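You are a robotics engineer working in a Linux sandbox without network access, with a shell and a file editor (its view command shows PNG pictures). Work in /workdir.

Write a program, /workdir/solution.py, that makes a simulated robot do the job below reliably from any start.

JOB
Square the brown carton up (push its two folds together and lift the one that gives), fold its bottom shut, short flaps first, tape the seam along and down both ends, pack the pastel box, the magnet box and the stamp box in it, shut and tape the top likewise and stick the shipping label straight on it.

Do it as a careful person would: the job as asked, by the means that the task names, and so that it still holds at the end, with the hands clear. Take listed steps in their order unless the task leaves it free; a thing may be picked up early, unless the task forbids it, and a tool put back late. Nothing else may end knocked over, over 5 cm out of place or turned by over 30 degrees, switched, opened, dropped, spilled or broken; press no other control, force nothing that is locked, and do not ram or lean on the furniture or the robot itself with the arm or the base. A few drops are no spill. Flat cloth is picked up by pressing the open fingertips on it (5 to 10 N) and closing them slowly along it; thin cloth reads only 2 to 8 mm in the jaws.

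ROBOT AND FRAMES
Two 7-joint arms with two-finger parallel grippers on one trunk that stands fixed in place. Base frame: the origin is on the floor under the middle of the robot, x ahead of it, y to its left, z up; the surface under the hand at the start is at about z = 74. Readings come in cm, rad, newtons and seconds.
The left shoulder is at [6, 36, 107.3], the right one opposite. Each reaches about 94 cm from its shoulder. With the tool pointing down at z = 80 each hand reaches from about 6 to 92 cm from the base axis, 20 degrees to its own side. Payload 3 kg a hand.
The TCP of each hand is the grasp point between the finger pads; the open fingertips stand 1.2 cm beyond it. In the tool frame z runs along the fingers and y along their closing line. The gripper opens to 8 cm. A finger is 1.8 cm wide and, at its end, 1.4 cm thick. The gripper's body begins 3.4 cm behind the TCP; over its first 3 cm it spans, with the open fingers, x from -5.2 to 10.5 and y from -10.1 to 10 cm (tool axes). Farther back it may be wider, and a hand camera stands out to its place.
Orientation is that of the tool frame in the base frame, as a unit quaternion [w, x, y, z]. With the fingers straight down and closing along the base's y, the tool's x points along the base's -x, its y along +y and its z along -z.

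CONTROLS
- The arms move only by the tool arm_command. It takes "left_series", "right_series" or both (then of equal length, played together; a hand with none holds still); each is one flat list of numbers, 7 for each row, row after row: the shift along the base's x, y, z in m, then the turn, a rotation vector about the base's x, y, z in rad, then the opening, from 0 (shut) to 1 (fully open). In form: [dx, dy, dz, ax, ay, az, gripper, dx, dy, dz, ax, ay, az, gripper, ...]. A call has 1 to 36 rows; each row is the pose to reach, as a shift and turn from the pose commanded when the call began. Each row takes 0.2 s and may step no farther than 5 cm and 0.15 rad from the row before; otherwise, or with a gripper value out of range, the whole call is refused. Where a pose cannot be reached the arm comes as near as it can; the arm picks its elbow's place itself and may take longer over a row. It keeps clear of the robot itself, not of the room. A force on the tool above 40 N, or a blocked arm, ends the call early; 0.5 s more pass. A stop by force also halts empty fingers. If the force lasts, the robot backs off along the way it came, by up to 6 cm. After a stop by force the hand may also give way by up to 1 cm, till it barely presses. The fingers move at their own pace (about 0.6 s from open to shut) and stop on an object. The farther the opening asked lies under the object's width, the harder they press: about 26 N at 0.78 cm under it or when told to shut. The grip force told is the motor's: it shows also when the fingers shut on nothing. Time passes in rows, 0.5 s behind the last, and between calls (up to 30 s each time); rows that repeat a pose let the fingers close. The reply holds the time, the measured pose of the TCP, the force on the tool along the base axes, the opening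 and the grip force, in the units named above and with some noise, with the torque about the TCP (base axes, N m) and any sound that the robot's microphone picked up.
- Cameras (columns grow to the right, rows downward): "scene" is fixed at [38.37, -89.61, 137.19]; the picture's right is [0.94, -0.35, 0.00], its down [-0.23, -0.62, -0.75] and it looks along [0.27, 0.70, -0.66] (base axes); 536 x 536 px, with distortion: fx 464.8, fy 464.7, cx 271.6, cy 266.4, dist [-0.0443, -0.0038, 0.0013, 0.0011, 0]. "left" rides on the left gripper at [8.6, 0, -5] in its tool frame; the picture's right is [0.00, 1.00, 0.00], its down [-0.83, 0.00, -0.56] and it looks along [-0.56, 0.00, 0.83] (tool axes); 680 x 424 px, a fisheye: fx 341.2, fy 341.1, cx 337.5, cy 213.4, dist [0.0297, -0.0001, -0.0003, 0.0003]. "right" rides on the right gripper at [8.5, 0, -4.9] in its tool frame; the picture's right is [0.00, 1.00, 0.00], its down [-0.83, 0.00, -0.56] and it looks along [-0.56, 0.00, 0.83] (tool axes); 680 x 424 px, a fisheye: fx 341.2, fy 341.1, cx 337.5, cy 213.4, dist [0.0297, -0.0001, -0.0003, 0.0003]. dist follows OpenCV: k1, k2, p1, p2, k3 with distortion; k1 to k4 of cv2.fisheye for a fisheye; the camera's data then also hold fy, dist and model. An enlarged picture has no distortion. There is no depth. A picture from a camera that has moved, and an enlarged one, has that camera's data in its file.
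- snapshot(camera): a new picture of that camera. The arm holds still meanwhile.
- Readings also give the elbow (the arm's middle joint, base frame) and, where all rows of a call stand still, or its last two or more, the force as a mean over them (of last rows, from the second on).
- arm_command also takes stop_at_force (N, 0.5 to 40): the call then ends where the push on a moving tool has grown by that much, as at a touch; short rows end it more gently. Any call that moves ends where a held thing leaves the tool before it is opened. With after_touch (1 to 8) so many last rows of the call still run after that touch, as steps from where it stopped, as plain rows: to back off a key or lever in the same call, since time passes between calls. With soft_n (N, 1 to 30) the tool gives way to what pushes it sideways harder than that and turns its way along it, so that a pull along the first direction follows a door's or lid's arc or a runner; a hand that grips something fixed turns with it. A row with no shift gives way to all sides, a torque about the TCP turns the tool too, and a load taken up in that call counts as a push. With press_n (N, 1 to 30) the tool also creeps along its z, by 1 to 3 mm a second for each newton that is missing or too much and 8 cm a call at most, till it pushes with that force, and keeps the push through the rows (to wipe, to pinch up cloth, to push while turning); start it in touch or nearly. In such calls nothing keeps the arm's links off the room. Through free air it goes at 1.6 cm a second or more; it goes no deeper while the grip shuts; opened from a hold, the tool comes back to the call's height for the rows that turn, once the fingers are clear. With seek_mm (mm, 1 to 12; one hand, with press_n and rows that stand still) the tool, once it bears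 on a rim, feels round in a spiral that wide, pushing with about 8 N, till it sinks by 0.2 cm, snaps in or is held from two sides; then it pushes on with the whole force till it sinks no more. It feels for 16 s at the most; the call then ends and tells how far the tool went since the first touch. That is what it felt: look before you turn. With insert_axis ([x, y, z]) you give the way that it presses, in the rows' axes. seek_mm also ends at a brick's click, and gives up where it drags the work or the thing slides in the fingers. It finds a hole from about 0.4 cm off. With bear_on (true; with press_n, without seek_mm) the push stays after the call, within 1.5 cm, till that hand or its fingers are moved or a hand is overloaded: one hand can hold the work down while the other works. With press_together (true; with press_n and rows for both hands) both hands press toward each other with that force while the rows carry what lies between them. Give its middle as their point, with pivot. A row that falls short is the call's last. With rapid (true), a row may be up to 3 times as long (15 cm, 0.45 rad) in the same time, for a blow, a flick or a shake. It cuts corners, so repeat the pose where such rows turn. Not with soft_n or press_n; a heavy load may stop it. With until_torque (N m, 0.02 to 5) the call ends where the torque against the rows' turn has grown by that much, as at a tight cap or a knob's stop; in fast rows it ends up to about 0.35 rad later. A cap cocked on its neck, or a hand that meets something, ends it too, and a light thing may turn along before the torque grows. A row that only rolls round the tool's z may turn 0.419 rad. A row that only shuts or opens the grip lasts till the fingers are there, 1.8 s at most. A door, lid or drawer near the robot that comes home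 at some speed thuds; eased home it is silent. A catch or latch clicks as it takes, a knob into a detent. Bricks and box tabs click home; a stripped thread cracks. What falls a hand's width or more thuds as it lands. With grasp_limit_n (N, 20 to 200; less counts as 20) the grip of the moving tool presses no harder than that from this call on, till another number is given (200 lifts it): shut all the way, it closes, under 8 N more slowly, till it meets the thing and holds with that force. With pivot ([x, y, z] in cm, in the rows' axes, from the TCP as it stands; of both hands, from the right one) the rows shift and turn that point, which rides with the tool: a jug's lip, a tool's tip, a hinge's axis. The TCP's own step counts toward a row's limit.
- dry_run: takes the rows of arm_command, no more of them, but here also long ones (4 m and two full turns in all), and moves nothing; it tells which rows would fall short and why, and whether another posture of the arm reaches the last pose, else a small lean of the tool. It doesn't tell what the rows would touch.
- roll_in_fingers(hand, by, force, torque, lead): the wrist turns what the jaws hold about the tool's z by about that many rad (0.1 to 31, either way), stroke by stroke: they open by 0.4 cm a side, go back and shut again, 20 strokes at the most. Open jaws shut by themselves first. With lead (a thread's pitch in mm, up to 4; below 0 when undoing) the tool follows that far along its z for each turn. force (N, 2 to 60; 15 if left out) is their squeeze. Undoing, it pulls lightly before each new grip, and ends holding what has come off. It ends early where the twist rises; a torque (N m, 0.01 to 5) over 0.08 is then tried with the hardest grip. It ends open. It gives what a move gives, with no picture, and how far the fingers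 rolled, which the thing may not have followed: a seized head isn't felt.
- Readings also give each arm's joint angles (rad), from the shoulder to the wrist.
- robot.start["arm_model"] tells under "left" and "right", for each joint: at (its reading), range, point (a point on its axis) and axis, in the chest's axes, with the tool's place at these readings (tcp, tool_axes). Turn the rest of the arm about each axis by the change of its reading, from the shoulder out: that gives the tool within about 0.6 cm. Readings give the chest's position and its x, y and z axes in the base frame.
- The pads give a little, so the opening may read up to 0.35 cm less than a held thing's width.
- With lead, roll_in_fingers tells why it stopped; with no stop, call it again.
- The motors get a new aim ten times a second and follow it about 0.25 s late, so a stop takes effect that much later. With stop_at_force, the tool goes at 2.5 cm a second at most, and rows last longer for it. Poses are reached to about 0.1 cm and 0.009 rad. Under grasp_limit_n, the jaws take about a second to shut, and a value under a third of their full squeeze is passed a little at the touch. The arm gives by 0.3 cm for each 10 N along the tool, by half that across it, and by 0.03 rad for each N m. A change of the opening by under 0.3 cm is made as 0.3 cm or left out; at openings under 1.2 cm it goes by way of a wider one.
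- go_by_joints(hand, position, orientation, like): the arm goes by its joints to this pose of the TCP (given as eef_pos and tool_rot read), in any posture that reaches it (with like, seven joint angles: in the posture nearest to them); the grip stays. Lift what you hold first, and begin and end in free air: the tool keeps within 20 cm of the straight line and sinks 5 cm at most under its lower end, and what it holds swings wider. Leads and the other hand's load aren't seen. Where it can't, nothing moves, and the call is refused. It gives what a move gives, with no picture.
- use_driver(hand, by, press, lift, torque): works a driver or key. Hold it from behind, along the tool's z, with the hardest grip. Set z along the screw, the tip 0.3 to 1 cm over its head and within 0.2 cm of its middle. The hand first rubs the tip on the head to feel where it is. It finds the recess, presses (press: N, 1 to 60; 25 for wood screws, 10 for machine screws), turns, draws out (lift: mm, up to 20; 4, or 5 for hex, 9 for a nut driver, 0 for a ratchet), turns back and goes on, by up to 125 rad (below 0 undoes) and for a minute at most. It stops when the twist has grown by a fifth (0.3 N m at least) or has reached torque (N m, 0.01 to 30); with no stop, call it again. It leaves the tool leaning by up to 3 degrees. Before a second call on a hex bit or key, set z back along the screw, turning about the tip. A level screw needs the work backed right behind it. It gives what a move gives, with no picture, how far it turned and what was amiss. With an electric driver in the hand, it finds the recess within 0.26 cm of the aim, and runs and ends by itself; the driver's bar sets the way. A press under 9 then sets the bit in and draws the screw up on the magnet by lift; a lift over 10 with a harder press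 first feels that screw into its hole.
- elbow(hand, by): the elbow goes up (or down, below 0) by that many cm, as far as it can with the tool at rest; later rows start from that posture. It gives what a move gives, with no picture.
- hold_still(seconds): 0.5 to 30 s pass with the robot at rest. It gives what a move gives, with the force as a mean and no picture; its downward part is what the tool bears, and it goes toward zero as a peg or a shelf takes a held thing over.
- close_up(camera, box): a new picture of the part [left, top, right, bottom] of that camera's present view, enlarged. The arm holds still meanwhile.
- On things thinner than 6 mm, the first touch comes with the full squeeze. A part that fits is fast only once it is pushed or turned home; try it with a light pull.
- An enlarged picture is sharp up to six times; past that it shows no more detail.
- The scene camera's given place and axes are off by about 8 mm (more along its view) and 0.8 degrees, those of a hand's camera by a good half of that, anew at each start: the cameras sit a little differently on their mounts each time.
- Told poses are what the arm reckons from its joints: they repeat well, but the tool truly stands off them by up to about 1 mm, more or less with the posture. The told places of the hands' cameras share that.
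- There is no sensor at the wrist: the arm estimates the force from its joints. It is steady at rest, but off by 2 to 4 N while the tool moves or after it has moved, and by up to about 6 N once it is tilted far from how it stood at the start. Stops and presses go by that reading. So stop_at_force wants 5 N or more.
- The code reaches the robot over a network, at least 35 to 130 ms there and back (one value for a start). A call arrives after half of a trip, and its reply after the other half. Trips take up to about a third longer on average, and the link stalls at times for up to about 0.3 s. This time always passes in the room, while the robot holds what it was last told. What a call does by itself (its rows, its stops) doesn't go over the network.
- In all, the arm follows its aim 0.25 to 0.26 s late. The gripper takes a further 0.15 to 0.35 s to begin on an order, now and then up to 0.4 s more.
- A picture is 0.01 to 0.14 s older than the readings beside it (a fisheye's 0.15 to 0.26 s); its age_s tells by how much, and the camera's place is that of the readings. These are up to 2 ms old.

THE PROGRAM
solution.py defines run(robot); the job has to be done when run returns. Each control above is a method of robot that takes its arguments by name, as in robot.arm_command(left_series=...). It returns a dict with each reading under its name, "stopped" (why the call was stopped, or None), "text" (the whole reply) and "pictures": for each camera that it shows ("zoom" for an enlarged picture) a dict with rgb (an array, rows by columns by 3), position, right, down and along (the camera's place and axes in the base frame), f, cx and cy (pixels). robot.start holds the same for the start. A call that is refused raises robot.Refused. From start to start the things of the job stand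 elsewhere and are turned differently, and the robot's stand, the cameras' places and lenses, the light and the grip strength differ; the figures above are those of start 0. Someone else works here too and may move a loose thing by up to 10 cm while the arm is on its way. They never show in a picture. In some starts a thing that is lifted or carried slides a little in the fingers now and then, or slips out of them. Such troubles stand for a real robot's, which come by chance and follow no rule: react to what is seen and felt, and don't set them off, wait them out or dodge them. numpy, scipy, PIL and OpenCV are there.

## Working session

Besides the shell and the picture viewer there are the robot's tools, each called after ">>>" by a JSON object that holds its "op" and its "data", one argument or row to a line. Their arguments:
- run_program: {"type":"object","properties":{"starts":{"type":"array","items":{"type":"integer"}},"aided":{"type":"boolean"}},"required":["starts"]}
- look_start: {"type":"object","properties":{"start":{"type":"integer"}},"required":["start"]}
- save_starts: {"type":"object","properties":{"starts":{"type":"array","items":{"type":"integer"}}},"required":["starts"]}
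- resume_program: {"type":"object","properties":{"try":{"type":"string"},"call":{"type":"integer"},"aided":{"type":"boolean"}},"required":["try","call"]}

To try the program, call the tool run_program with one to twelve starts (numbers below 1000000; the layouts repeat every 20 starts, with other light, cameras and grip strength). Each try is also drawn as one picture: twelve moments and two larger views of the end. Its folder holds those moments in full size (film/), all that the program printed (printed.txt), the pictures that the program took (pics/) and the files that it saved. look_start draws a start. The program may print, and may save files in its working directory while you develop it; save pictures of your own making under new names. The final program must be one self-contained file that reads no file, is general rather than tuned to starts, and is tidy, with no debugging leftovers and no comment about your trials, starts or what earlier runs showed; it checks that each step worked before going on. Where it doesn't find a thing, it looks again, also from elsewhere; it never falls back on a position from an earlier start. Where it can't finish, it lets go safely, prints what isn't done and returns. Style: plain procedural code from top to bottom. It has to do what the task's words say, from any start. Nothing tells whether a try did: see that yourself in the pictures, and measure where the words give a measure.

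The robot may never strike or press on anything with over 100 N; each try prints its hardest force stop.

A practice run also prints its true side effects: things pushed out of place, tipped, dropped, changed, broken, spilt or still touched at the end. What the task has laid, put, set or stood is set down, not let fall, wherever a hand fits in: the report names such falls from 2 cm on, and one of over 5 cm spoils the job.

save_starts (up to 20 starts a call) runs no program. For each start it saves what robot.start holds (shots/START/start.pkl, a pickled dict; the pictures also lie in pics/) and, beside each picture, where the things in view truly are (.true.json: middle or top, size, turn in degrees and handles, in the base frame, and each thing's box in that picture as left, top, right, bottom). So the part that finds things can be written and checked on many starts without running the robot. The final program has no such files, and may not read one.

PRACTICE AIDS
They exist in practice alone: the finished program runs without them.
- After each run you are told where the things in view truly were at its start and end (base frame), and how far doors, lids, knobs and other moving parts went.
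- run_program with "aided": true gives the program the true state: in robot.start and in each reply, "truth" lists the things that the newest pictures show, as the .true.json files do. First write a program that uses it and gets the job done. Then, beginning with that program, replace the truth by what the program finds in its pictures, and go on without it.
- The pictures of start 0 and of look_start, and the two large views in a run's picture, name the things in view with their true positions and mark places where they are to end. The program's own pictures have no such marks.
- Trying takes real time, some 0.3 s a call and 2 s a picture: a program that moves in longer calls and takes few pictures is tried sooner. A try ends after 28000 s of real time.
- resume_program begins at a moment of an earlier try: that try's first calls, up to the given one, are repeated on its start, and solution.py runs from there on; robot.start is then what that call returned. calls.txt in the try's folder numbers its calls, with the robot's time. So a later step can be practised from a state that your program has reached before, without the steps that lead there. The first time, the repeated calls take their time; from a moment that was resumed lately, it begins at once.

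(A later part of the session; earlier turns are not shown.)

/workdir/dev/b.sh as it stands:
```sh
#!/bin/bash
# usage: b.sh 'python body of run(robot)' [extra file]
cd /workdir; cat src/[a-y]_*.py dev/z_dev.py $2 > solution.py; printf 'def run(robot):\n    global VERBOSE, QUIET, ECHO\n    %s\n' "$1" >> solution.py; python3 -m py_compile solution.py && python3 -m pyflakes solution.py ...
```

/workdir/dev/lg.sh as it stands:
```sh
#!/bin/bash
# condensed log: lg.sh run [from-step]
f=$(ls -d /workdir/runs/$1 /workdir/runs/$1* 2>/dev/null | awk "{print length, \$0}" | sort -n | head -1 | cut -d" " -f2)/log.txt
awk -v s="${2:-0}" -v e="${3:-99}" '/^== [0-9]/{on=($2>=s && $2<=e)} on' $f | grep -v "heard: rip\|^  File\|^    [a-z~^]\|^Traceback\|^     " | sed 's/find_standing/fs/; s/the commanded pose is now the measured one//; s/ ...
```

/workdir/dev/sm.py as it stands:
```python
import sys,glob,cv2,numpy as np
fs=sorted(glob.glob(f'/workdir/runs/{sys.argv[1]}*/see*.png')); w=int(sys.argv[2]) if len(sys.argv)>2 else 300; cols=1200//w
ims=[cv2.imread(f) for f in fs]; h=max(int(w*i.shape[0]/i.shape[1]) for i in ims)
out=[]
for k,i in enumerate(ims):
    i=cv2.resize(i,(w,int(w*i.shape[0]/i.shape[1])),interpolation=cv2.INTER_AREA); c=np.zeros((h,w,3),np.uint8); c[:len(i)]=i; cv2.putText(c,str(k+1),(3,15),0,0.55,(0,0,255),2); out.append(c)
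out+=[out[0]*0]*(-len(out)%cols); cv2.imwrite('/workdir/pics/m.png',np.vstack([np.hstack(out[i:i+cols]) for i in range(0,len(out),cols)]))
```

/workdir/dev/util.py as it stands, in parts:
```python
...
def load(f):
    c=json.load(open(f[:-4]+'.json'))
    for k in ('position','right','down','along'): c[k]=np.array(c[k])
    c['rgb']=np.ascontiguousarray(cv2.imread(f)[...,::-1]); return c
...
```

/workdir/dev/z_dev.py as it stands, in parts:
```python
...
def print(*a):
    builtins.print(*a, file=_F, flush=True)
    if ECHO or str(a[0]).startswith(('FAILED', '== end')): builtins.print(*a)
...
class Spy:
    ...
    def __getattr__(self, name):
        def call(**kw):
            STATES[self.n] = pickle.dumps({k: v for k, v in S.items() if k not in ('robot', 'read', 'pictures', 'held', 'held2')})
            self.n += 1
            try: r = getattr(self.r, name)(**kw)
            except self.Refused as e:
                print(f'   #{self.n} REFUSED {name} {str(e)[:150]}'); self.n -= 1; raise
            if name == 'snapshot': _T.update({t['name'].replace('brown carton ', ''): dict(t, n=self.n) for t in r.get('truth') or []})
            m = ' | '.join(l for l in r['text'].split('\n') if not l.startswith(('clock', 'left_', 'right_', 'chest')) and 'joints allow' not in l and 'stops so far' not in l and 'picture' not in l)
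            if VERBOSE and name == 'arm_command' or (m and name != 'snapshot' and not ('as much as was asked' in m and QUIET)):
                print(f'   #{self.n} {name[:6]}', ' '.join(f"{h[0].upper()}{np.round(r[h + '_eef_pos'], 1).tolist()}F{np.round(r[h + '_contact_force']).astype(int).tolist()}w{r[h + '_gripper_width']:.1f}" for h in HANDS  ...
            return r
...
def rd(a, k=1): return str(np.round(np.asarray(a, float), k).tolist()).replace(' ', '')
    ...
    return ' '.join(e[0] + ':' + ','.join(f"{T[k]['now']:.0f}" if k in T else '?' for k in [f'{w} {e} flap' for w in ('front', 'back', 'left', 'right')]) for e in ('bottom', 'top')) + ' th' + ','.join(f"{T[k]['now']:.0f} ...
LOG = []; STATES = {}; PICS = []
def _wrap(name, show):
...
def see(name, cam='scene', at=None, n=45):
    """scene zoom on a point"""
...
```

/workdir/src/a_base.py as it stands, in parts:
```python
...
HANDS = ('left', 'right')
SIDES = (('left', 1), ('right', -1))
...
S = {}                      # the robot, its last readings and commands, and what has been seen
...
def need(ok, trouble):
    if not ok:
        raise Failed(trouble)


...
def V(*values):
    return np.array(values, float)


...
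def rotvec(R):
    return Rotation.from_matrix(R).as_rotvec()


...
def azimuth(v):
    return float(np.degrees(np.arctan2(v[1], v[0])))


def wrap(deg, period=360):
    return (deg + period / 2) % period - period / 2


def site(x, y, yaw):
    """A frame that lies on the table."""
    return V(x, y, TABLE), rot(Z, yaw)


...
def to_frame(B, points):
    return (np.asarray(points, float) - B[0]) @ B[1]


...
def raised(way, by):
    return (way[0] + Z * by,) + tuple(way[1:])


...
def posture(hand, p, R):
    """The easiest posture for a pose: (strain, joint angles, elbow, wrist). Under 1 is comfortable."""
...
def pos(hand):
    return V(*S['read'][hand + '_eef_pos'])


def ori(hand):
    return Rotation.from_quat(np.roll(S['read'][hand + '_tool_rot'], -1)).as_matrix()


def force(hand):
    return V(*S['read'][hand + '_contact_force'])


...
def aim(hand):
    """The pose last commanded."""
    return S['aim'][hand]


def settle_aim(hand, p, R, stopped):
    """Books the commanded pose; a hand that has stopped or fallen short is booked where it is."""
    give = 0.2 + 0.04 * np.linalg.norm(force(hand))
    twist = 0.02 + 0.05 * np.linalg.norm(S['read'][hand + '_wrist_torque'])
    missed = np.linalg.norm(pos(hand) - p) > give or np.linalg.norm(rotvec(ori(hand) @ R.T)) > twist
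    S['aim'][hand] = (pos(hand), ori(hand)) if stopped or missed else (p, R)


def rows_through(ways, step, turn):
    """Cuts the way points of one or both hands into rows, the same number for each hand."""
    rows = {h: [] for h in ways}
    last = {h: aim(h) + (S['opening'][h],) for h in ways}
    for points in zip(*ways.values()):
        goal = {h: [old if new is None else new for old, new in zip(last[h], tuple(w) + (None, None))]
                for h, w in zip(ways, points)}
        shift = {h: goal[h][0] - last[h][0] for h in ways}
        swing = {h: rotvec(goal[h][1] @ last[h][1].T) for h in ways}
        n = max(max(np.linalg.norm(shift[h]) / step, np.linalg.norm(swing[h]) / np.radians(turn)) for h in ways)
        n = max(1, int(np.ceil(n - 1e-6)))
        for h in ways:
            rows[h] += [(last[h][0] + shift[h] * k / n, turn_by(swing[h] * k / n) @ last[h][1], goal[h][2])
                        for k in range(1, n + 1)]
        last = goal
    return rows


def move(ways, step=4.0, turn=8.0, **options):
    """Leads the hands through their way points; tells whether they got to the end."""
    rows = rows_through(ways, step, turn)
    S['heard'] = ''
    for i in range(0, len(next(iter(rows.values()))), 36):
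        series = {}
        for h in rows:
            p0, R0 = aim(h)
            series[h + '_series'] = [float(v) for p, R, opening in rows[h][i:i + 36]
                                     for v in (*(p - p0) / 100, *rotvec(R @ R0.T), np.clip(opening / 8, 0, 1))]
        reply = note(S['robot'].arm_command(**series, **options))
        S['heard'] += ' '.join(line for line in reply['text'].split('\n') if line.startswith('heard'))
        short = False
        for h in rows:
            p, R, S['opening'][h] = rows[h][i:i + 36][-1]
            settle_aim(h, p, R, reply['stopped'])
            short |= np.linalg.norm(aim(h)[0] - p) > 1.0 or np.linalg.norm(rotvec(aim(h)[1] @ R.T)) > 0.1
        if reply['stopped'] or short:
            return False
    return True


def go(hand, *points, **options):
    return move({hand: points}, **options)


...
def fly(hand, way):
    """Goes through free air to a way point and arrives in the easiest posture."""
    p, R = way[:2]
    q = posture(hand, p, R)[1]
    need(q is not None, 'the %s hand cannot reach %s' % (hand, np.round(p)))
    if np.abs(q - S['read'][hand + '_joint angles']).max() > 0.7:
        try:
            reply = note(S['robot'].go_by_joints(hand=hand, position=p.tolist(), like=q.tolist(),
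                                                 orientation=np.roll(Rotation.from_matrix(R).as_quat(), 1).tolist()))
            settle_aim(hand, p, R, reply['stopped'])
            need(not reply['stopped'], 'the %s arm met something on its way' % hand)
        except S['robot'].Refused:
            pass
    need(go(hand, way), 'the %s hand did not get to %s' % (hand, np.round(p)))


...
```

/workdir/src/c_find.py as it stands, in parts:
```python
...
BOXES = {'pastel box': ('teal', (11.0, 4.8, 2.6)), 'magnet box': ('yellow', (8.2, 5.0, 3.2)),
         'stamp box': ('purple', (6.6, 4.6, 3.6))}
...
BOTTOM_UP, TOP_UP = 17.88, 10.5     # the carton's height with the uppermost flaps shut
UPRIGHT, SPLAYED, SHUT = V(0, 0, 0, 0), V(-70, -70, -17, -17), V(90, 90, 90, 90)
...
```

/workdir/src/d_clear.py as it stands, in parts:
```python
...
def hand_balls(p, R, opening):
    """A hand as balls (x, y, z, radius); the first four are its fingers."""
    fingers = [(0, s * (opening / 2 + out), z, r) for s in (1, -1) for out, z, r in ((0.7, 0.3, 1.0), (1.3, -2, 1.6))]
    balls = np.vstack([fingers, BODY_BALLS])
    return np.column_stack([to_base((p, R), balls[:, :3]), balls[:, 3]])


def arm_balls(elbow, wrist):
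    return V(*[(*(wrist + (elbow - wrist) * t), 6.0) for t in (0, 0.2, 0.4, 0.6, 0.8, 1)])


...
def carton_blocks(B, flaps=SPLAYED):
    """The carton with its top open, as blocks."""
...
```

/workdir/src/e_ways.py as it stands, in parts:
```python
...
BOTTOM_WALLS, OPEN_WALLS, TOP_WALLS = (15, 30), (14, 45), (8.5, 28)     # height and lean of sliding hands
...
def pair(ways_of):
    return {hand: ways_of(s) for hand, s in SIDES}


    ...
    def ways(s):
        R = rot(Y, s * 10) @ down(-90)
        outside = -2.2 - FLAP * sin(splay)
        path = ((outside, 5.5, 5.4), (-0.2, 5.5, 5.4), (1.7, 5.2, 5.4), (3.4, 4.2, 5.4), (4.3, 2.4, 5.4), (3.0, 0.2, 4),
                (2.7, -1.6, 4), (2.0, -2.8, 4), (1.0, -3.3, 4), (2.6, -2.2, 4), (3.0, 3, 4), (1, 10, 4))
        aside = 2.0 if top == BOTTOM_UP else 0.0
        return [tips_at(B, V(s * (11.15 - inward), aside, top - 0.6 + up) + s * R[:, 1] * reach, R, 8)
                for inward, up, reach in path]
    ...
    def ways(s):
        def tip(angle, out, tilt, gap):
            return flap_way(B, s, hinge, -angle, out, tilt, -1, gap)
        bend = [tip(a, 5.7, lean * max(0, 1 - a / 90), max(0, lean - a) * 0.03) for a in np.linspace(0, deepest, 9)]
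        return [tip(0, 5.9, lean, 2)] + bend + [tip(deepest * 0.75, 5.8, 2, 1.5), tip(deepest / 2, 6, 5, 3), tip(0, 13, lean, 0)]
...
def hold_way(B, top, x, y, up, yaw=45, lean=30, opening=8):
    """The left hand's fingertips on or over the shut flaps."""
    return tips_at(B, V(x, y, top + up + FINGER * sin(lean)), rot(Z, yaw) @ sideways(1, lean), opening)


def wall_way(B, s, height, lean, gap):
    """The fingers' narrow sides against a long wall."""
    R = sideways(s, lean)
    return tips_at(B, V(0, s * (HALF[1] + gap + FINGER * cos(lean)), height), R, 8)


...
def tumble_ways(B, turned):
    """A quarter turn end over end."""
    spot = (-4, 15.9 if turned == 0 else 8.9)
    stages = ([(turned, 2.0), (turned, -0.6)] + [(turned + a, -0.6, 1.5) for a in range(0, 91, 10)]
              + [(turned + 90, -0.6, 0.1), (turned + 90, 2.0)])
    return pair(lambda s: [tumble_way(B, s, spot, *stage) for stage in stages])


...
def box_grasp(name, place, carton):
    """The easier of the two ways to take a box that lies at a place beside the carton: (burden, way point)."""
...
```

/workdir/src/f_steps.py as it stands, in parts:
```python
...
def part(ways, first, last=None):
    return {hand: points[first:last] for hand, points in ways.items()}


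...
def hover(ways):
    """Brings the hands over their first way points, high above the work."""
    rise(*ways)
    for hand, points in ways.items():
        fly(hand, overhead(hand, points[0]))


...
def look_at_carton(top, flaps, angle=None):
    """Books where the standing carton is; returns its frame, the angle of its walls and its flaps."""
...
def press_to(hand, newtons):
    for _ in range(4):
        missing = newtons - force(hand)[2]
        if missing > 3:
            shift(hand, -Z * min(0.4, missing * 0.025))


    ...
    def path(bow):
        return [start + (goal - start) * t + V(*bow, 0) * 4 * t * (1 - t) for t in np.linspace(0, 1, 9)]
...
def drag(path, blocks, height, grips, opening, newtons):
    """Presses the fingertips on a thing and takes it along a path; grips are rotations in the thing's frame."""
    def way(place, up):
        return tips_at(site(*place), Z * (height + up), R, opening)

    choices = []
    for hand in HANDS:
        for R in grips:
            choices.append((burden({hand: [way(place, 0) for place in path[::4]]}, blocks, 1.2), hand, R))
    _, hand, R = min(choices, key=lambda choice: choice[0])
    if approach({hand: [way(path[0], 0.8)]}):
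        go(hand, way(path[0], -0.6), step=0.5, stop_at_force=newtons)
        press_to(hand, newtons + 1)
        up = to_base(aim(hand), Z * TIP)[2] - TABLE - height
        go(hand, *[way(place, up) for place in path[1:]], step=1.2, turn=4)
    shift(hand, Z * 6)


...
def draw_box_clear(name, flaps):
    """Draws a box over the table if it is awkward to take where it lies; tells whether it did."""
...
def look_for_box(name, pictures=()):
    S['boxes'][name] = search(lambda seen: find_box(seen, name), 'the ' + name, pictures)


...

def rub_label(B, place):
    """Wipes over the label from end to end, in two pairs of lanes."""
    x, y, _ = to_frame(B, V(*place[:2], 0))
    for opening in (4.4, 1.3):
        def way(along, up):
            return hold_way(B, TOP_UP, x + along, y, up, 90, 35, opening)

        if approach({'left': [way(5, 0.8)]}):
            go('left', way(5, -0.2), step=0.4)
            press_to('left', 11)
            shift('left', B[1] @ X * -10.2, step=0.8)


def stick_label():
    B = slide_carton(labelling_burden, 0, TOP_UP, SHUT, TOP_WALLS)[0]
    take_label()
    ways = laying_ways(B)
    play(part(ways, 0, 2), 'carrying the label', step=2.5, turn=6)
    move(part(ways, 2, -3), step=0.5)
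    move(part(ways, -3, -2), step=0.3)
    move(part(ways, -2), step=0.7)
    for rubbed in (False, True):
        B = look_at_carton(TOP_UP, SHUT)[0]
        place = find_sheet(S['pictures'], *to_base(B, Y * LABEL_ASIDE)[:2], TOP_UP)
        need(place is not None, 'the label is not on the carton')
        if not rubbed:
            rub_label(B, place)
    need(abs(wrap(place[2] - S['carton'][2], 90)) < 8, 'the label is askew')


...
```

View /workdir/runs/061_start1/film.png

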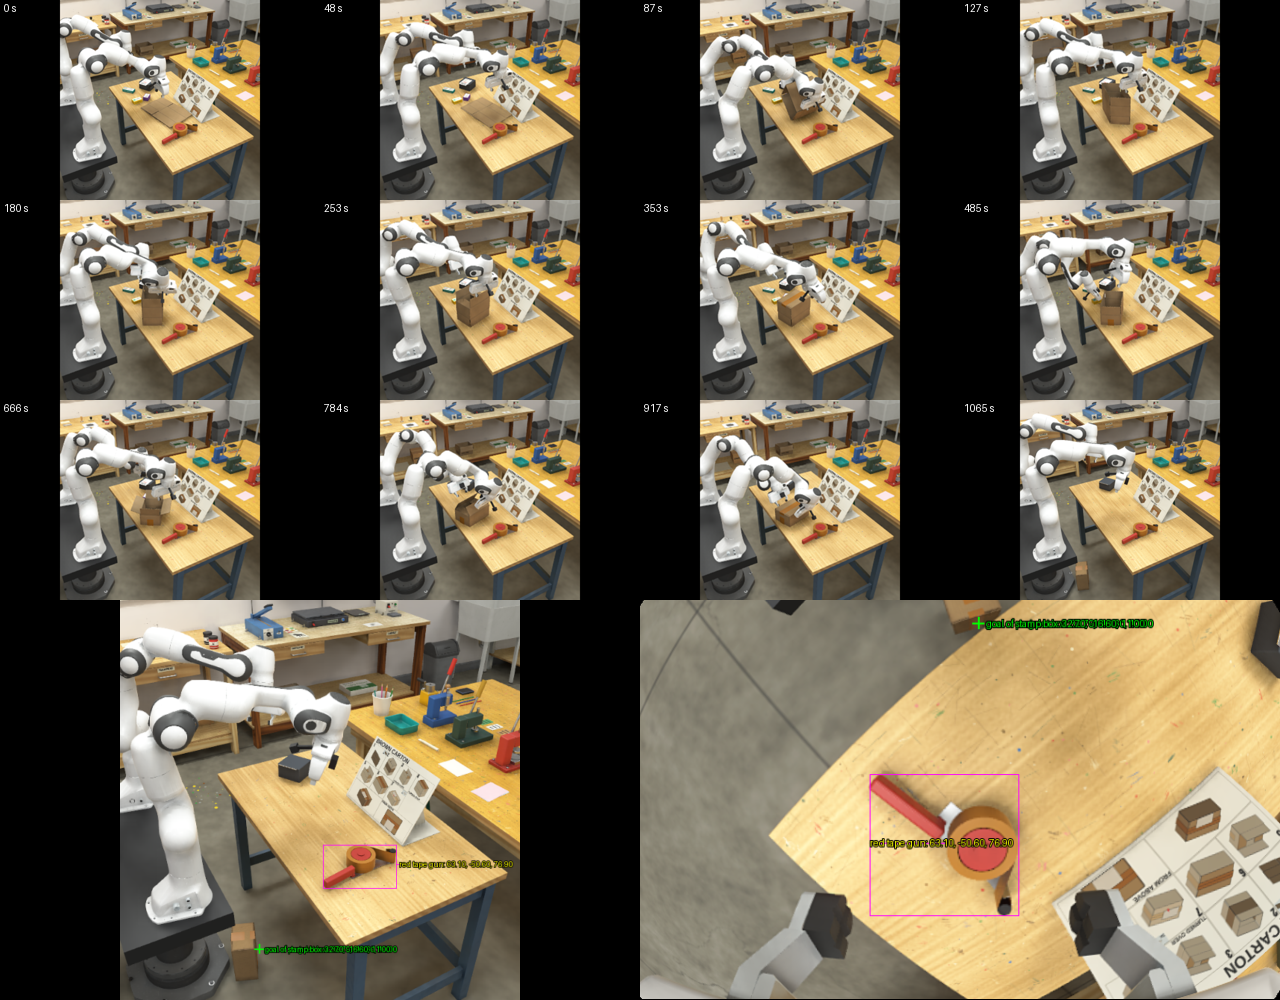

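```bash
cd /workdir; grep -n "#260 \|#261 \|#340 " runs/061_start3/log.txt; sed -n '/== 8/,/== 9/p' runs/061_start3/log.txt | grep find_box | cut -c1-120; sed -n '321,346p' runs/061_start3/calls.txt | tr '\n' ' '; cat > dev/t3.py <<'E'
exec(open('/workdir/dev/h.py').read())
def state(run,n):
    S.update(pickle.loads(pickle.load(open(f'/workdir/runs/{run}/states.pkl','rb'))[n]))
for run,ns in (('061_start3',range(336,343)),('061_start12',range(323,328)),('061_start2',range(231,236))):
    for n in ns:
        state(run,n); print(n,*[(np.round(S['aim'][h][0],1).tolist(),np.round(S['aim'][h][1][:,2],2).tolist(),np.round(S['aim'][h][1][:,0],2).tolist()) for h in (HANDS if '2'==run[-1] and run[-2]!='1' else HANDS[:1])])
    print(S['carton'],S['boxes'],S['label'])
E
python3 dev/t3.py
```

```text
39:   #260 arm_co L[47.2,-18.4,89.3]F[-4,1,2]w8.0R[66.2,-31.0,89.5]F[0,-1,0]w8.0 left hand out of reach, approached as far as the arm can: row 2 (row 2: the arm would meet the other arm; short by 0.5 cm and 0.0 rad) | stopped in ro
40:   #261 arm_co L[47.2,-18.4,90.0]F[-3,0,3]w8.0R[66.2,-30.8,90.3]F[0,-1,1]w8.0 left hand out of reach, approached as far as the arm can: row 2 (row 2: the arm would meet the other arm; short by 3.4 cm and 0.0 rad) | stopped in ro
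49:   #340 arm_co L[57.2,17.7,77.8]F[-2,1,0]w1.6 stopped in row 3 (left hand): the force on the tool passed its limit at 40 N (the readings are from after the stop); the commanded pose is now the mea
  #326 find_box: pastel [57.1,17.8,80.2] err [0.0,-0.1,-0.8] z75.3 tilt0
  #335 find_box: pastel [57.2,17.7,80.0] err [0.1,-0.1,-1.0] z75.3 tilt0
  #351 find_box: pastel [57.2,20.2,80.2] err [0.1,-0.1,0.2] z75.3 tilt0
  #358 find_box: pastel [57.2,20.3,80.0] err [0.1,0.0,0.0] z75.3 tilt0
  #378 find_box: pastel [58.1,-25.5,140.5] err [-0.2,0.1,-0.5] z75.7 tilt0
  #384 find_box: magnet [59.2,1.0,-2.0] err [0.1,0.0,-1.0] z75.6 tilt0
  #404 find_box: magnet [58.0,-25.6,140.2] err [-0.4,0.1,-0.8] z78.6 tilt0
  #410 find_box: stamp  [70.8,-4.2,144.5] err [0.0,-0.0,-0.5] z75.8 tilt0
  #429 find_box: stamp  [58.3,-25.6,146.0] err [0.0,0.0,5.0] z82.0 tilt0
321 545.8 s go_by_joints 322 546.5 s arm_command 323 547.5 s arm_command 324 548.8 s arm_command 325 549.9 s hold_still 326 549.9 s snapshot 327 551.5 s arm_command 328 553.5 s go_by_joints 329 554.3 s arm_command 330 557.6 s go_by_joints 331 558.3 s arm_command 332 559.4 s hold_still 333 559.5 s snapshot 334 560.5 s hold_still 335 560.6 s snapshot 336 567.8 s go_by_joints 337 569.5 s arm_command 338 571.4 s arm_command 339 573.6 s arm_command 340 574.7 s arm_command 341 575.5 s arm_command 342 577.6 s arm_command 343 578.6 s arm_command 344 580.5 s arm_command 345 586.6 s go_by_joints 346 588.0 s arm_command 336 ([57.2, 17.7, 109.0], [0.0, 0.0, -1.0], [0.57, -0.82, 0.0])
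337 ([57.2, 17.7, 109.0], [0.0, 0.0, -1.0], [0.57, -0.82, 0.0])
338 ([57.2, 17.7, 82.6], [0.0, 0.0, -1.0], [0.57, -0.82, 0.0])
339 ([57.2, 17.7, 78.6], [0.0, 0.0, -1.0], [0.57, -0.82, 0.0])
340 ([57.2, 17.7, 77.8], [0.0, -0.0, -1.0], [0.57, -0.82, 0.0])
341 ([57.2, 17.7, 77.6], [0.0, 0.0, -1.0], [0.57, -0.82, 0.0])
342 ([57.2, 20.7, 77.6], [0.0, 0.0, -1.0], [0.57, -0.82, 0.0])
[ 58.06875    -25.425       50.53934199] {'pastel box': (array([57.1875 , 17.71875, 80.     ]), array([11. ,  4.8,  2.6])), 'magnet box': (array([59.1875 ,  0.90625, -1.5    ]), array([8.2, 5. , 3.2])), 'stamp box': (array([ 70.84375,  -4.3125 , 144.     ]), array([6.6, 4.6, 3.6]))} [68.96875 11.03125 -3.375  ]
323 ([35.8, 8.7, 95.8], [0.06, -0.25, -0.97], [0.22, -0.94, 0.26])
324 ([35.8, 8.7, 80.8], [0.06, -0.25, -0.97], [0.22, -0.94, 0.26])
325 ([35.8, 8.7, 77.2], [0.06, -0.25, -0.97], [0.22, -0.94, 0.26])
326 ([35.8, 8.7, 77.2], [0.06, -0.25, -0.97], [0.22, -0.94, 0.26])
327 ([35.8, 8.7, 109.0], [0.06, -0.25, -0.97], [0.22, -0.94, 0.26])
[ 50.348125   -26.255       47.19624541] {'pastel box': (array([ 35.8125,   8.6875, 103.    ]), array([11. ,  4.8,  2.6])), 'magnet box': (array([46.    , -1.3125, 80.    ]), array([8.2, 5. , 3.2])), 'stamp box': (array([59.0625, -2.375 , 86.5   ]), array([6.6, 4.6, 3.6]))} [51.25  12.875  0.375]
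231 ([57.4, -12.9, 90.2], [-0.19, -0.96, -0.22], [0.04, 0.22, -0.97]) ([54.1, -29.8, 90.2], [0.19, 0.96, -0.22], [-0.04, -0.22, -0.97])
232 ([68.5, -14.6, 90.8], [-0.18, -0.98, 0.0], [-0.98, 0.18, 0.0]) ([64.9, -31.8, 90.9], [0.19, 0.98, 0.0], [-0.98, 0.19, -0.0])
233 ([68.3, -13.2, 89.4], [-0.19, -0.98, 0.0], [-0.98, 0.19, -0.0]) ([64.4, -34.3, 89.4], [0.19, 0.98, -0.0], [-0.98, 0.19, 0.0])
234 ([61.7, -11.3, 89.4], [-0.19, -0.98, 0.0], [-0.98, 0.19, -0.0]) ([57.5, -33.0, 89.4], [0.19, 0.98, -0.0], [-0.98, 0.19, 0.0])
235 ([61.6, -13.1, 89.3], [-0.19, -0.98, -0.02], [-0.98, 0.19, 0.0]) ([58.0, -30.4, 89.4], [0.19, 0.98, -0.0], [-0.98, 0.19, 0.0])
[ 59.68375    -22.13875    -10.95151108] {'pastel box': (array([56.46875,  0.8125 ,  2.     ]), array([11. ,  4.8,  2.6])), 'magnet box': (array([ 54.53125,  11.4375 , 116.25   ]), array([8.2, 5. , 3.2])), 'stamp box': (array([80.6875, -0.25  , 51.75  ]), array([6.6, 4.6, 3.6]))} [ 78.578125  15.265625 -15.9375  ]
```

```bash
cd /workdir; dev/lg.sh 061_start3 7 7; python3 - <<'E'
p='dev/z_dev.py'; s=open(p).read()
s=s.replace("""            m = ' | '.join(""","""            for t in r.get('truth') or []:
                if not t['name'].startswith('brown'):
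                    c = V(*t['centre'], t['yaw'] / 10); old = WAS.setdefault(t['name'], c)
                    if np.abs(wrap((c - old) * 10) / 10)[3] > 0.4 or np.abs(c - old)[:3].max() > 0.35: print(f"   #{self.n} MOVED {t['name'][:10]} {rd(old[:3])}>{rd(c[:3])} yaw {old[3] * 10:.0f}>{t['yaw']:.0f} tilt {t['tilt']}"); WAS[t['name']] = c
            m = ' | '.join(""")
s=s.replace("PICS = []","PICS = []; WAS = {}").replace("m[:150])","m.replace('out of reach, approached as far as the arm can', 'OOR').replace('(the readings are from after the stop); the commanded pose is now the measured one', '')[:220])")
open(p,'w').write(s)
E
cat > dev/x.py <<'E'
def x1():
    B = site(*S['carton']); ways = tumble_ways(B, 90)
    for i in range(2, 12):
        ok = move(part(ways, i, i + 1), step=2.5)
        print(i, ok, *[(rd(ori(h).T @ (pos(h) - ways[h][i][0]), 2), rd(np.degrees(rotvec(ori(h) @ ways[h][i][1].T))), rd(S['read'][h + '_joint angles'], 2)) for h in HANDS])
    print(S['read']['text'])
E
dev/b.sh 'VERBOSE=True; dev_run(robot,[x1],"061_start2",call=235)' dev/x.py
```

```text
== 7 open_top at call 251 t=425
  #251 best_slide: [57,-25,56]
   #260 arm_co L[47.2,-18.4,89.3]F[-4,1,2]w8.0R[66.2,-31,89.5]F[0,-1,0]w8 left hand OOR: row 2 (row 2: the arm would meet the other arm; short by 0.5 cm and 0 rad) | stopped in ro
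   #261 arm_co L[47.2,-18.4,90]F[-3,0,3]w8.0R[66.2,-30.8,90.3]F[0,-1,1]w8 left hand OOR: row 2 (row 2: the arm would meet the other arm; short by 3.4 cm and 0 rad) | stopped in ro
  #269 fs: [58.2,-25.4,52.8][90,3,1,0,-1] fill 0.99 err [0,0.1,0.9] b:?,?,93,92 t:2,1,0,-0 th88,
  #277 find_box: pastel [57.2,16.8,80] err [0.1,0,-1] z75.3 tilt0
  #294 fs: [58.2,-25.4,52.5][90,2,0,0,-1] fill 0.99 err [0,0.1,0.7] b:?,?,93,92 t:2,1,0,-0 th88,
   #304 REFUSED go_by_joints it found no way there; nothing moved
  #320 fs: [58.1,-25.4,50.5][90,-69,-65,-15,-13] fill 0.98 err [-0,-0.1,0.3] b:?,?,92,92 t:-70,-68,-16,-16 th88,
```

>>> {"op": "resume_program", "data": {
  "try": "061_start2",
  "call": 235,
  "aided": true
}}

```text
start 2: the program ran to its end; ended at 394 s after 10 calls; force stops 0; side effects: parcel is still touched; parcel back is still touched; picture: runs/062_start2/film.png
truly, at the start (base frame, cm): brown carton middle [66.5, -19.9, 74.2], turned -98.0 degrees; pastel box middle [56.4, 0.9, 75.3], turned -178.0 degrees; brown carton inside top [62.1, -19.2, 81.8], turned -98.0 degrees; magnet box middle [54.5, 11.5, 75.6], turned 116.0 degrees; stamp box middle [80.7, -0.2, 75.8], turned 51.0 degrees; shipping label middle [78.7, 15.3, 81.5], turned -106.0 degrees; brown carton back bottom flap middle [55.5, -33.4, 75.1], turned to 0.0 degrees (shut 90.0, open 0.0); brown carton right bottom flap middle [55.4, -36.9, 74.4], turned to -0.0 degrees (shut 90.0, open 0.0); brown carton back wall middle [64.3, -34.7, 75.1], turned to 178.0 degrees (shut 90.0, open 0.0); brown carton right wall middle [63.8, -38.2, 74.4], turned to 2.0 degrees (shut 90.0, open 0.0); label feeder middle [81.2, 14.5, 77.7], turned -106.0 degrees; brown carton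 front bottom flap middle [57.7, -18.6, 74.2], turned to 0.0 degrees (shut 90.0, open 0.0); brown carton back top flap middle [73.1, -36.0, 75.1], turned to 0.0 degrees (shut 90.0, open 0.0); brown carton right top flap middle [72.2, -39.4, 74.4], turned to -0.0 degrees (shut 90.0, open 0.0); brown carton left bottom flap middle [58.6, -15.2, 74.8], turned to 0.0 degrees (shut 90.0, open 0.0); red tape gun middle [67.9, -55.6, 76.9], turned 10.0 degrees
truly, at the end (base frame, cm): brown carton middle [61.0, -14.7, 80.4], turned -12.0 degrees; pastel box middle [56.4, 0.9, 75.3], turned -178.0 degrees; brown carton inside top [59.5, -22.3, 76.1], turned -12.0 degrees; magnet box middle [54.5, 11.5, 75.6], turned 116.0 degrees; stamp box middle [80.7, -0.2, 75.8], turned 51.0 degrees; shipping label middle [78.7, 15.3, 81.5], turned -106.0 degrees; brown carton back wall middle [58.5, -29.8, 80.7], turned to 92.5 degrees (shut 90.0, open 0.0); brown carton front top flap middle [61.0, -14.5, 89.3], turned to -0.0 degrees (shut 90.0, open 0.0); brown carton back top flap middle [58.5, -29.6, 89.6], turned to 0.7 degrees (shut 90.0, open 0.0); brown carton back bottom flap middle [59.3, -26.2, 75.6], turned to 90.2 degrees (shut 90.0, open 0.0); brown carton front bottom flap middle [60.3, -18.5, 75.4], turned to 90.3 degrees (shut 90.0, open 0.0); brown carton right wall middle [70.7, -24.5, 80.6], turned to 87.5 degrees (shut 90.0, open 0.0); brown carton right top flap middle [70.7, -24.3, 89.1], turned to -0.0 degrees (shut 90.0, open 0.0); brown carton right bottom flap middle [67.0, -24.0, 76.2], turned to 93.6 degrees (shut 90.0, open 0.0); brown carton left bottom flap middle [52.6, -20.7, 76.0], turned to 91.5 degrees (shut 90.0, open 0.0); brown carton left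 wall middle [48.8, -20.0, 80.5], turned to 87.5 degrees (shut 90.0, open 0.0)
truly, parts that move: brown carton back bottom flap turns from 90 (shut) to 0 (open) degrees: 0 at the start, -1.8 to 90.5 on the way, 90.2 at the end; brown carton right bottom flap turns from 90 (shut) to 0 (open) degrees: -0 at the start, -0.4 to 162.8 on the way, 93.6 at the end; brown carton back wall turns from 90 (shut) to 0 (open) degrees: 178 at the start, 71.3 to 178 on the way, 92.5 at the end; brown carton right wall turns from 90 (shut) to 0 (open) degrees: 2 at the start, 2 to 108.7 on the way, 87.5 at the end; brown carton front bottom flap turns from 90 (shut) to 0 (open) degrees: 0 at the start, -0.3 to 90.4 on the way, 90.3 at the end; brown carton back top flap turns from 90 (shut) to 0 (open) degrees: 0 at the start, 0 to 4.1 on the way, 0.7 at the end; brown carton right top flap turns from 90 (shut) to 0 (open) degrees: -0 at the start, -0 to -0 on the way, -0 at the end; brown carton left bottom flap turns from 90 (shut) to 0 (open) degrees: 0 at the start, -1.4 to 158.7 on the way, 91.5 at the end
0.42]', '[0.4,-0.3,-0.4]', '[-0.24,0.44,-0.06,2.22,1.56,1.55,-0.57]')
   #240 arm_co L[63.9,-13.5,92.7]F[0,25,-5]w8.0R[60.6,-31.6,93.1]F[-1,-24,4]w8.0 
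6 True ('[-0.47,0.32,-0.64]', '[0.5,-0.2,-0.0]', '[0.05,0.91,0.61,1.57,1.46,0.9,-0.16]') ('[-0.27,0.14,-0.49]', '[0.3,-0.2,-0.4]', '[-0.23,0.44,-0.06,2.21,1.56,1.51,-0.38]')
   #241 arm_co L[64.3,-13.6,92.0]F[1,26,-4]w8.0R[61.0,-31.6,92.5]F[0,-23,3]w8.0 
7 True ('[-0.47,0.27,-0.65]', '[0.5,-0.2,0.0]', '[0.08,0.92,0.58,1.55,1.44,0.88,0.04]') ('[-0.2,0.23,-0.48]', '[0.0,0.0,-0.7]', '[-0.22,0.44,-0.06,2.2,1.55,1.46,-0.2]')
   #242 arm_co L[64.7,-13.7,90.7]F[-2,27,-4]w8.0R[61.5,-31.8,91.2]F[3,-23,4]w8.0 
8 True ('[-0.5,0.22,-0.59]', '[0.4,-0.2,-0.0]', '[0.1,0.94,0.55,1.52,1.4,0.88,0.25]') ('[-0.23,0.26,-0.51]', '[0.2,-0.0,-0.4]', '[-0.21,0.47,-0.06,2.17,1.53,1.44,-0.02]')
   #243 arm_co L[64.9,-13.7,89.1]F[-2,26,-2]w8.0R[61.8,-31.8,89.4]F[3,-26,2]w8.0 
9 True ('[-0.45,0.22,-0.6]', '[0.1,-0.1,-0.5]', '[0.13,0.97,0.52,1.47,1.35,0.9,0.45]') ('[-0.22,0.21,-0.51]', '[0.4,-0.1,-0.7]', '[-0.2,0.52,-0.07,2.13,1.51,1.42,0.14]')
   #244 arm_co L[65.2,-13.8,87.0]F[-2,27,-2]w8.0R[62.1,-32.0,87.2]F[2,-25,1]w8.0 
10 True ('[-0.43,0.12,-0.55]', '[0.3,-0.2,-0.3]', '[0.16,1.02,0.48,1.41,1.3,0.93,0.65]') ('[-0.24,0.31,-0.58]', '[-0.0,0.2,-0.8]', '[-0.2,0.57,-0.07,2.08,1.47,1.42,0.32]')
   #245 arm_co L[65.2,-13.8,84.6]F[-4,26,2]w8.0R[62.1,-32.0,84.7]F[3,-24,1]w8.0 
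11 True ('[-0.24,0.18,-0.56]', '[-0.1,-0.5,-0.4]', '[0.18,1.08,0.46,1.34,1.27,0.98,0.82]') ('[-0.21,0.27,-0.59]', '[0.4,-0.3,-0.7]', '[-0.2,0.65,-0.07,2.03,1.44,1.44,0.46]')
clock: 394.1
left_eef_pos: [65.19, -13.84, 84.64]
left_tool_rot: [-0.479, -0.494, 0.607, -0.397]
left_contact_force: [-3.8, 26.0, 1.7]
left_wrist_torque: [0.28, -0.13, -0.84]
left_gripper_width: 8.0
left_grasp_force: 0.1
left_joint angles: [0.185, 1.084, 0.456, 1.344, 1.267, 0.976, 0.824]
left_elbow: [36.21, 26.72, 115.5]
right_eef_pos: [62.12, -31.99, 84.67]
right_tool_rot: [-0.394, 0.604, 0.494, 0.486]
right_contact_force: [3.0, -24.5, 0.8]
right_wrist_torque: [0.1, 0.06, -0.18]
right_gripper_width: 8.0
right_grasp_force: 0.3
right_joint angles: [-0.201, 0.651, -0.072, 2.028, 1.445, 1.436, 0.463]
right_elbow: [31.1, -41.72, 127.49]
left joints allow a turn about the tool's z of: [4.538, -1.222]
right joints allow a turn about the tool's z of: [1.571, -4.014]
chest position: [-0.04, 0.0, 107.3]
chest axes: [[1.0, 0.0, 0.0003], [0.0, 1.0, -0.0001], [-0.0003, 0.0001, 1.0]]
== end at call 245 t=394
```

```bash
cd /workdir; cat > dev/t3.py <<'E'
exec(open('/workdir/dev/h.py').read())
def gaps(ways):
    A=[]
    for h,(p,R,o) in ways.items():
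        st,q,e,w=posture(h,p,R); A.append(np.vstack([hand_balls(p,R,o),arm_balls(e,w)])); print(h,round(st,2),np.round(q,2),np.round(e),np.round(w),end=' ')
    g=np.linalg.norm(A[0][:,None,:3]-A[1][:,:3],axis=2)-A[0][:,3:]-A[1][:,3]; print('\n  gap',g.min().round(1),np.unravel_index(g.argmin(),g.shape),len(g))
for place in ((58.2,-25.4,53),(54.8,-26.7,64),(53.6,-31.3,66)):
  for up,gap in ((0,0),(0,2.5),(8,2.5)):
    gaps({h:wall_way(site(*place),s,14+up,45,gap) for h,s in SIDES})
E
python3 dev/t3.py
```

```text
left 0.09 [ 1.31  0.7  -0.34  1.97  0.5  -0.25 -0.05] [ 16.  11. 126.] [34. -8. 97.] right 0.02 [-0.1   0.79  0.06  1.38  0.37  1.65 -2.64] [ 34. -38. 124.] [ 70. -40. 109.] 
  gap 16.3 (np.int64(0), np.int64(2)) 29
left 0.09 [ 1.33  0.65 -0.34  2.07  0.48 -0.3  -0.02] [ 15.  12. 128.] [32. -6. 97.] right 0.02 [-0.11  0.87  0.04  1.24  0.37  1.72 -2.64] [ 35. -39. 121.] [ 72. -41. 109.] 
  gap 21.3 (np.int64(0), np.int64(2)) 29
left 0.12 [ 1.53  0.5  -0.61  2.13  0.2  -0.15  0.24] [ 12.  15. 132.] [ 33.  -4. 105.] right 0.02 [-0.13  0.78  0.07  1.19  0.36  1.84 -2.58] [ 34. -39. 124.] [ 72. -42. 117.] 
  gap 18.9 (np.int64(5), np.int64(27)) 29
left 0.33 [ 1.46  0.69 -0.61  1.85 -1.17  0.07  1.79] [ 13.  11. 127.] [ 38.  -9. 105.] right 0.01 [-0.03  0.75  0.01  1.43  0.3   1.69 -2.79] [ 34. -37. 125.] [ 70. -37. 109.] 
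  gap 16.3 (np.int64(0), np.int64(2)) 29
left 0.41 [ 1.83  0.82 -0.84  2.07  0.14 -0.1   0.76] [  5.   9. 125.] [30. -8. 99.] right 0.01 [-0.03  0.84 -0.01  1.28  0.3   1.76 -2.79] [ 35. -37. 122.] [ 72. -39. 109.] 
  gap 17.9 (np.int64(22), np.int64(28)) 29
left 0.19 [ 1.12  0.39 -0.17  1.96 -1.29  0.32  1.71] [ 16.  19. 133.] [ 36.  -8. 112.] right 0.01 [-0.08  0.75  0.05  1.24  0.28  1.88 -2.73] [ 33. -38. 125.] [ 72. -39. 117.] 
  gap 15.1 (np.int64(22), np.int64(28)) 29
left 0.2 [ 1.25  0.69 -0.27  1.71 -1.2   0.31  1.76] [ 16.  12. 127.] [ 36. -14. 105.] right 0.01 [-0.12  0.73  0.05  1.46  0.21  1.69 -2.84] [ 33. -39. 125.] [ 69. -41. 109.] 
  gap 15.7 (np.int64(22), np.int64(27)) 29
left 0.24 [ 1.42  0.67 -0.44  1.8  -1.14  0.25  1.79] [ 13.  11. 127.] [ 34. -13. 105.] right 0.01 [-0.12  0.82  0.04  1.31  0.21  1.76 -2.84] [ 35. -39. 123.] [ 71. -42. 109.] 
  gap 16.1 (np.int64(22), np.int64(28)) 29
left 0.15 [ 1.28  0.49 -0.26  1.83 -1.09  0.38  1.62] [ 14.  16. 131.] [ 33. -13. 112.] right 0.01 [-0.12  0.73  0.04  1.27  0.22  1.9  -2.81] [ 33. -39. 125.] [ 71. -42. 117.] 
  gap 12.1 (np.int64(22), np.int64(28)) 29
```

```bash
cd /workdir; python3 - <<'E'
p='src/a_base.py'; s=open(p).read()
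old=s[s.index("def settle_aim("):s.index("def rows_through(")]
new='''def settle_aim(hand, p, R, reply):
    """Books the commanded pose, which is the measured one after a stop; tells whether the hand got there."""
    off, twist = np.linalg.norm(pos(hand) - p), np.linalg.norm(rotvec(ori(hand) @ R.T))
    short = hand + ' hand out of reach' in reply['text'] and (off > 0.2 + 0.04 * np.linalg.norm(force(hand)) or twist > 0.03)
    S['aim'][hand] = (pos(hand), ori(hand)) if reply['stopped'] or short else (p, R)
    return not reply['stopped'] and not (short and (off > 1.0 or twist > 0.1))


'''
s=s.replace(old,new)
s=s.replace('''        short = False
        for h in rows:
            p, R, S['opening'][h] = rows[h][i:i + 36][-1]
            settle_aim(h, p, R, reply['stopped'])
            short |= np.linalg.norm(aim(h)[0] - p) > 1.0 or np.linalg.norm(rotvec(aim(h)[1] @ R.T)) > 0.1
        if reply['stopped'] or short:
            return False
''','''        arrived = True
        for h in rows:
            p, R, S['opening'][h] = rows[h][i:i + 36][-1]
            arrived &= settle_aim(h, p, R, reply)
        if not arrived:
            return False
''')
s=s.replace('''            settle_aim(hand, p, R, reply['stopped'])
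            need(not reply['stopped'], 'the''','''            need(settle_aim(hand, p, R, reply), 'the''')
open(p,'w').write(s)
p='src/f_steps.py'; s=open(p).read()
old=s[s.index("def rub_label("):s.index("def stick_label():")]
new='''def press_label(B, place):
    """Presses the label on with both fingertips, step by step along it."""
    x, y, _ = to_frame(B, V(*place[:2], 0))
    spots = [hold_way(B, TOP_UP, x + along, y, 0, 90, 30, 3) for along in (4.3, 1.4, -1.4, -4.3)]
    hover({'left': spots})
    for way in spots:
        go('left', raised(way, 1.2), step=3)
        go('left', raised(way, -0.2), step=0.4)
        press_to('left', 12)
        go('left', raised(way, 1.2))


'''
s=s.replace(old,new).replace("rubbed","pressed").replace("rub_label(","press_label(")
s=s.replace("go(hand, way(path[0], -0.6), step=0.5, stop_at_force=newtons)","go(hand, way(path[0], -0.1), step=0.3)")
open(p,'w').write(s)
E
cat > dev/x.py <<'E'
def x1():
    walls = OPEN_WALLS
    print(S['read']['text']); see('', 'scene')
    S['carton'] = V(*(pos('left') + pos('right'))[:2] / 2, azimuth(pos('left') - pos('right')) - 90)
    move(pair(lambda s: [wall_way(site(*S['carton']), s, walls[0] + up, walls[1], 2.5) for up in (0, 8)])); print(S['read']['text'][-400:])
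    B, _, flaps = look_at_carton(TOP_UP, UPRIGHT)
    for name in 2 * list(BOXES):
        c = box_grasp(name, S['boxes'][name][0], carton_blocks(B))[0]; print(name, c)
        if c > 2:
            look_for_box(name)
            draw_box_clear(name, flaps); print('goal', S['boxes'][name][0]); see('', 'scene')
E
dev/b.sh 'VERBOSE=True; dev_run(robot,[x1],"061_start3",call=259)' dev/x.py
```

```text
(no output)
```

>>> {"op": "resume_program", "data": {
  "try": "061_start3",
  "call": 259,
  "aided": true
}}

```text
start 3: the program ran to its end; ended at 483 s after 28 calls; force stops 0; side effects: none; picture: runs/063_start3/film.png
truly, at the start (base frame, cm): brown carton middle [46.0, -14.9, 74.2], turned -78.0 degrees; pastel box middle [57.1, 16.8, 75.3], turned 81.0 degrees; brown carton inside top [41.6, -15.8, 81.8], turned -78.0 degrees; magnet box middle [59.1, 1.0, 75.6], turned 179.0 degrees; stamp box middle [70.8, -4.2, 75.8], turned 145.0 degrees; shipping label middle [69.0, 11.2, 81.5], turned -93.0 degrees; brown carton back wall middle [49.2, -29.5, 75.1], turned to 178.0 degrees (shut 90.0, open 0.0); label feeder middle [71.6, 11.0, 77.7], turned -93.0 degrees; brown carton back bottom flap middle [40.5, -31.4, 75.1], turned to 0.0 degrees (shut 90.0, open 0.0); brown carton right wall middle [49.9, -33.0, 74.4], turned to 2.0 degrees (shut 90.0, open 0.0); brown carton back top flap middle [57.9, -27.6, 75.1], turned to 0.0 degrees (shut 90.0, open 0.0); brown carton right bottom flap middle [41.6, -34.8, 74.4], turned to -0.0 degrees (shut 90.0, open 0.0); brown carton left wall middle [45.2, -11.5, 74.8], turned to 2.0 degrees (shut 90.0, open 0.0); brown carton front bottom flap middle [37.3, -16.8, 74.2], turned to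 0.0 degrees (shut 90.0, open 0.0); brown carton front top flap middle [54.6, -13.0, 74.2], turned to 0.0 degrees (shut 90.0, open 0.0); brown carton left bottom flap middle [36.9, -13.3, 74.8], turned to 0.0 degrees (shut 90.0, open 0.0)
truly, at the end (base frame, cm): brown carton middle [50.4, -20.5, 79.2], turned 56.0 degrees; pastel box middle [57.1, 20.5, 75.3], turned 81.0 degrees; brown carton inside top [56.7, -24.9, 74.8], turned 56.0 degrees; magnet box middle [59.1, 1.0, 75.6], turned 179.0 degrees; stamp box middle [70.8, -4.2, 75.8], turned 145.0 degrees; shipping label middle [69.0, 11.2, 81.5], turned -93.0 degrees; label feeder middle [71.6, 11.0, 77.7], turned -93.0 degrees; brown carton left top flap middle [50.6, -33.9, 87.7], turned to 0.1 degrees (shut 90.0, open 0.0); brown carton back top flap middle [63.4, -28.6, 88.1], turned to 1.3 degrees (shut 90.0, open 0.0); brown carton front top flap middle [50.4, -20.6, 88.1], turned to 1.3 degrees (shut 90.0, open 0.0); brown carton right top flap middle [63.2, -15.3, 87.7], turned to -0.0 degrees (shut 90.0, open 0.0); brown carton right wall middle [63.2, -15.3, 79.2], turned to 87.5 degrees (shut 90.0, open 0.0); brown carton left wall middle [50.6, -33.9, 79.2], turned to 87.5 degrees (shut 90.0, open 0.0); brown carton right bottom flap middle [61.2, -18.6, 74.7], turned to 92.6 degrees (shut 90.0, open 0.0); brown carton back wall middle [63.4, -28.6, 79.2], turned to 92.5 degrees (shut 90.0, open 0.0); red tape gun middle [53.0, -55.5, 76.9], turned 10.0 degrees
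truly, parts that move: brown carton back wall turns from 90 (shut) to 0 (open) degrees: 178 at the start, 70.6 to 178 on the way, 92.5 at the end; brown carton back bottom flap turns from 90 (shut) to 0 (open) degrees: 0 at the start, -1.7 to 90.5 on the way, 90.2 at the end; brown carton right wall turns from 90 (shut) to 0 (open) degrees: 2 at the start, 2 to 109.4 on the way, 87.5 at the end; brown carton back top flap turns from 90 (shut) to 0 (open) degrees: 0 at the start, 0 to 4 on the way, 1.3 at the end; brown carton right bottom flap turns from 90 (shut) to 0 (open) degrees: -0 at the start, -0.7 to 161.5 on the way, 92.6 at the end; brown carton left wall turns from 90 (shut) to 0 (open) degrees: 2 at the start, 2 to 109.4 on the way, 87.5 at the end; brown carton front bottom flap turns from 90 (shut) to 0 (open) degrees: 0 at the start, -0.1 to 90.4 on the way, 90.4 at the end; brown carton front top flap turns from 90 (shut) to 0 (open) degrees: 0 at the start, -3 to 3.6 on the way, 1.3 at the end
 0.808, -0.417, 1.484, 2.674, -0.241, -2.136]
left_elbow: [14.69, 9.1, 123.71]
right_eef_pos: [64.39, -29.75, 88.86]
right_tool_rot: [-0.111, 0.883, -0.272, -0.365]
right_contact_force: [0.7, -4.2, -1.7]
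right_wrist_torque: [0.37, 0.1, -0.1]
right_gripper_width: 7.99
right_grasp_force: 0.0
right_joint angles: [0.396, 0.859, -0.597, 1.401, 0.726, 1.796, -2.882]
right_elbow: [34.0, -29.29, 122.8]
left joints allow a turn about the tool's z of: [0.0, -4.363]
right joints allow a turn about the tool's z of: [0.0, -0.873]
chest position: [0.01, -0.0, 107.3]
chest axes: [[1.0, 0.0, 0.0], [0.0, 1.0, 0.0], [0.0, 0.0, 1.0]]
   #261 arm_co L[47.3,-18.4,89.2]F[-2,3,2]w8.0R[66.2,-30.9,89.4]F[-2,-1,0]w8.0 left hand OOR: row 2 (row 2: the arm would meet the other arm; short by 0.5 cm and 0.0 rad) | stopped in row 3 (left hand): the arm was blocked (arm near the other arm); the commanded pose is now the measured one
 [35.0, -30.79, 121.31]
left joints allow a turn about the tool's z of: [0.0, -4.363]
right joints allow a turn about the tool's z of: [0.175, -0.873]
chest position: [-0.09, 0.02, 107.3]
chest axes: [[1.0, 0.0, 0.0008], [0.0, 1.0, -0.0003], [-0.0008, 0.0003, 1.0]]
stops so far: 1
stopped in row 3 (left hand): the arm was blocked (arm near the other arm); the commanded pose is now the measured one
   #262 arm_co L[47.5,-18.3,92.5]F[-1,2,2]w8.0R[66.2,-31.0,93.1]F[0,-2,-2]w8.0 left hand OOR: row 1 (row 1: the arm would meet the other arm; short by 0.5 cm and 0.0 rad)
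   #264 arm_co L[53.8,-3.7,109.0]F[-1,1,2]w8.0 
   #266 arm_co R[53.8,-45.7,109.0]F[1,0,-2]w8.0 
  #270 find_standing: [56.9,-24.7,56.2][90.0,1.0,2.0,-1.0,1.0] fill 0.99 err [0.0,-0.1,0.2] b:?,?,93,93 t:1,1,0,-0 th88,
pastel box 7.851325722358641
   #272 arm_co L[50.0,5.9,118.0]F[-1,0,0]w8.0 
   #274 arm_co R[50.0,-42.0,118.0]F[0,-1,0]w8.0 
  #278 find_box: pastel [57.2,16.7,81.0] err [0.1,-0.1,0.0] z75.3 tilt0
   #280 arm_co L[57.2,16.8,109.0]F[0,1,1]w1.6 
   #281 arm_co L[57.2,16.7,82.6]F[-1,0,1]w1.6 
   #282 arm_co L[57.1,16.6,78.6]F[-1,0,1]w1.6 
   #283 arm_co L[57.2,16.8,77.8]F[-4,1,4]w1.6 
   #284 arm_co L[57.2,16.8,77.8]F[-5,1,8]w1.6 
   #285 MOVED pastel box [57.1,16.8,75.3]>[57.1,20.5,75.3] yaw 81>81 tilt 0
   #285 arm_co L[57.2,20.7,77.8]F[-1,-2,5]w1.6 
   #286 arm_co L[57.1,20.7,83.6]F[-1,3,1]w1.6 
goal [57.1875  20.71875 81.     ]
magnet box 0.3993971218749334
stamp box 1.0268729083743453
pastel box 0.0
magnet box 0.3993971218749334
stamp box 1.0268729083743453
== end at call 287 t=483
```

```bash
cd /workdir; head -24 runs/063*/log.txt | cut -c1-330 | grep -v "tool_rot\|torque\|grasp\|width\|chest"; python3 dev/sm.py 063 400
```

```text
== 0 x1 at call 259 t=442
clock: 442.3
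left_eef_pos: [49.26, -19.58, 88.89]
left_contact_force: [-1.7, 2.6, 1.4]
left_joint angles: [1.377, 0.808, -0.417, 1.484, 2.674, -0.241, -2.136]
left_elbow: [14.69, 9.1, 123.71]
right_eef_pos: [64.39, -29.75, 88.86]
right_contact_force: [0.7, -4.2, -1.7]
right_joint angles: [0.396, 0.859, -0.597, 1.401, 0.726, 1.796, -2.882]
right_elbow: [34.0, -29.29, 122.8]
left joints allow a turn about the tool's z of: [0.0, -4.363]
right joints allow a turn about the tool's z of: [0.0, -0.873]
   #261 arm_co L[47.3,-18.4,89.2]F[-2,3,2]w8.0R[66.2,-30.9,89.4]F[-2,-1,0]w8.0 left hand OOR: row 2 (row 2: the arm would meet the other arm; short by 0.5 cm and 0.0 rad) | stopped in row 3 (left hand): the arm was blocked (arm near the other arm); the commanded pose is now the measured one
 [35.0, -30.79, 121.31]
```

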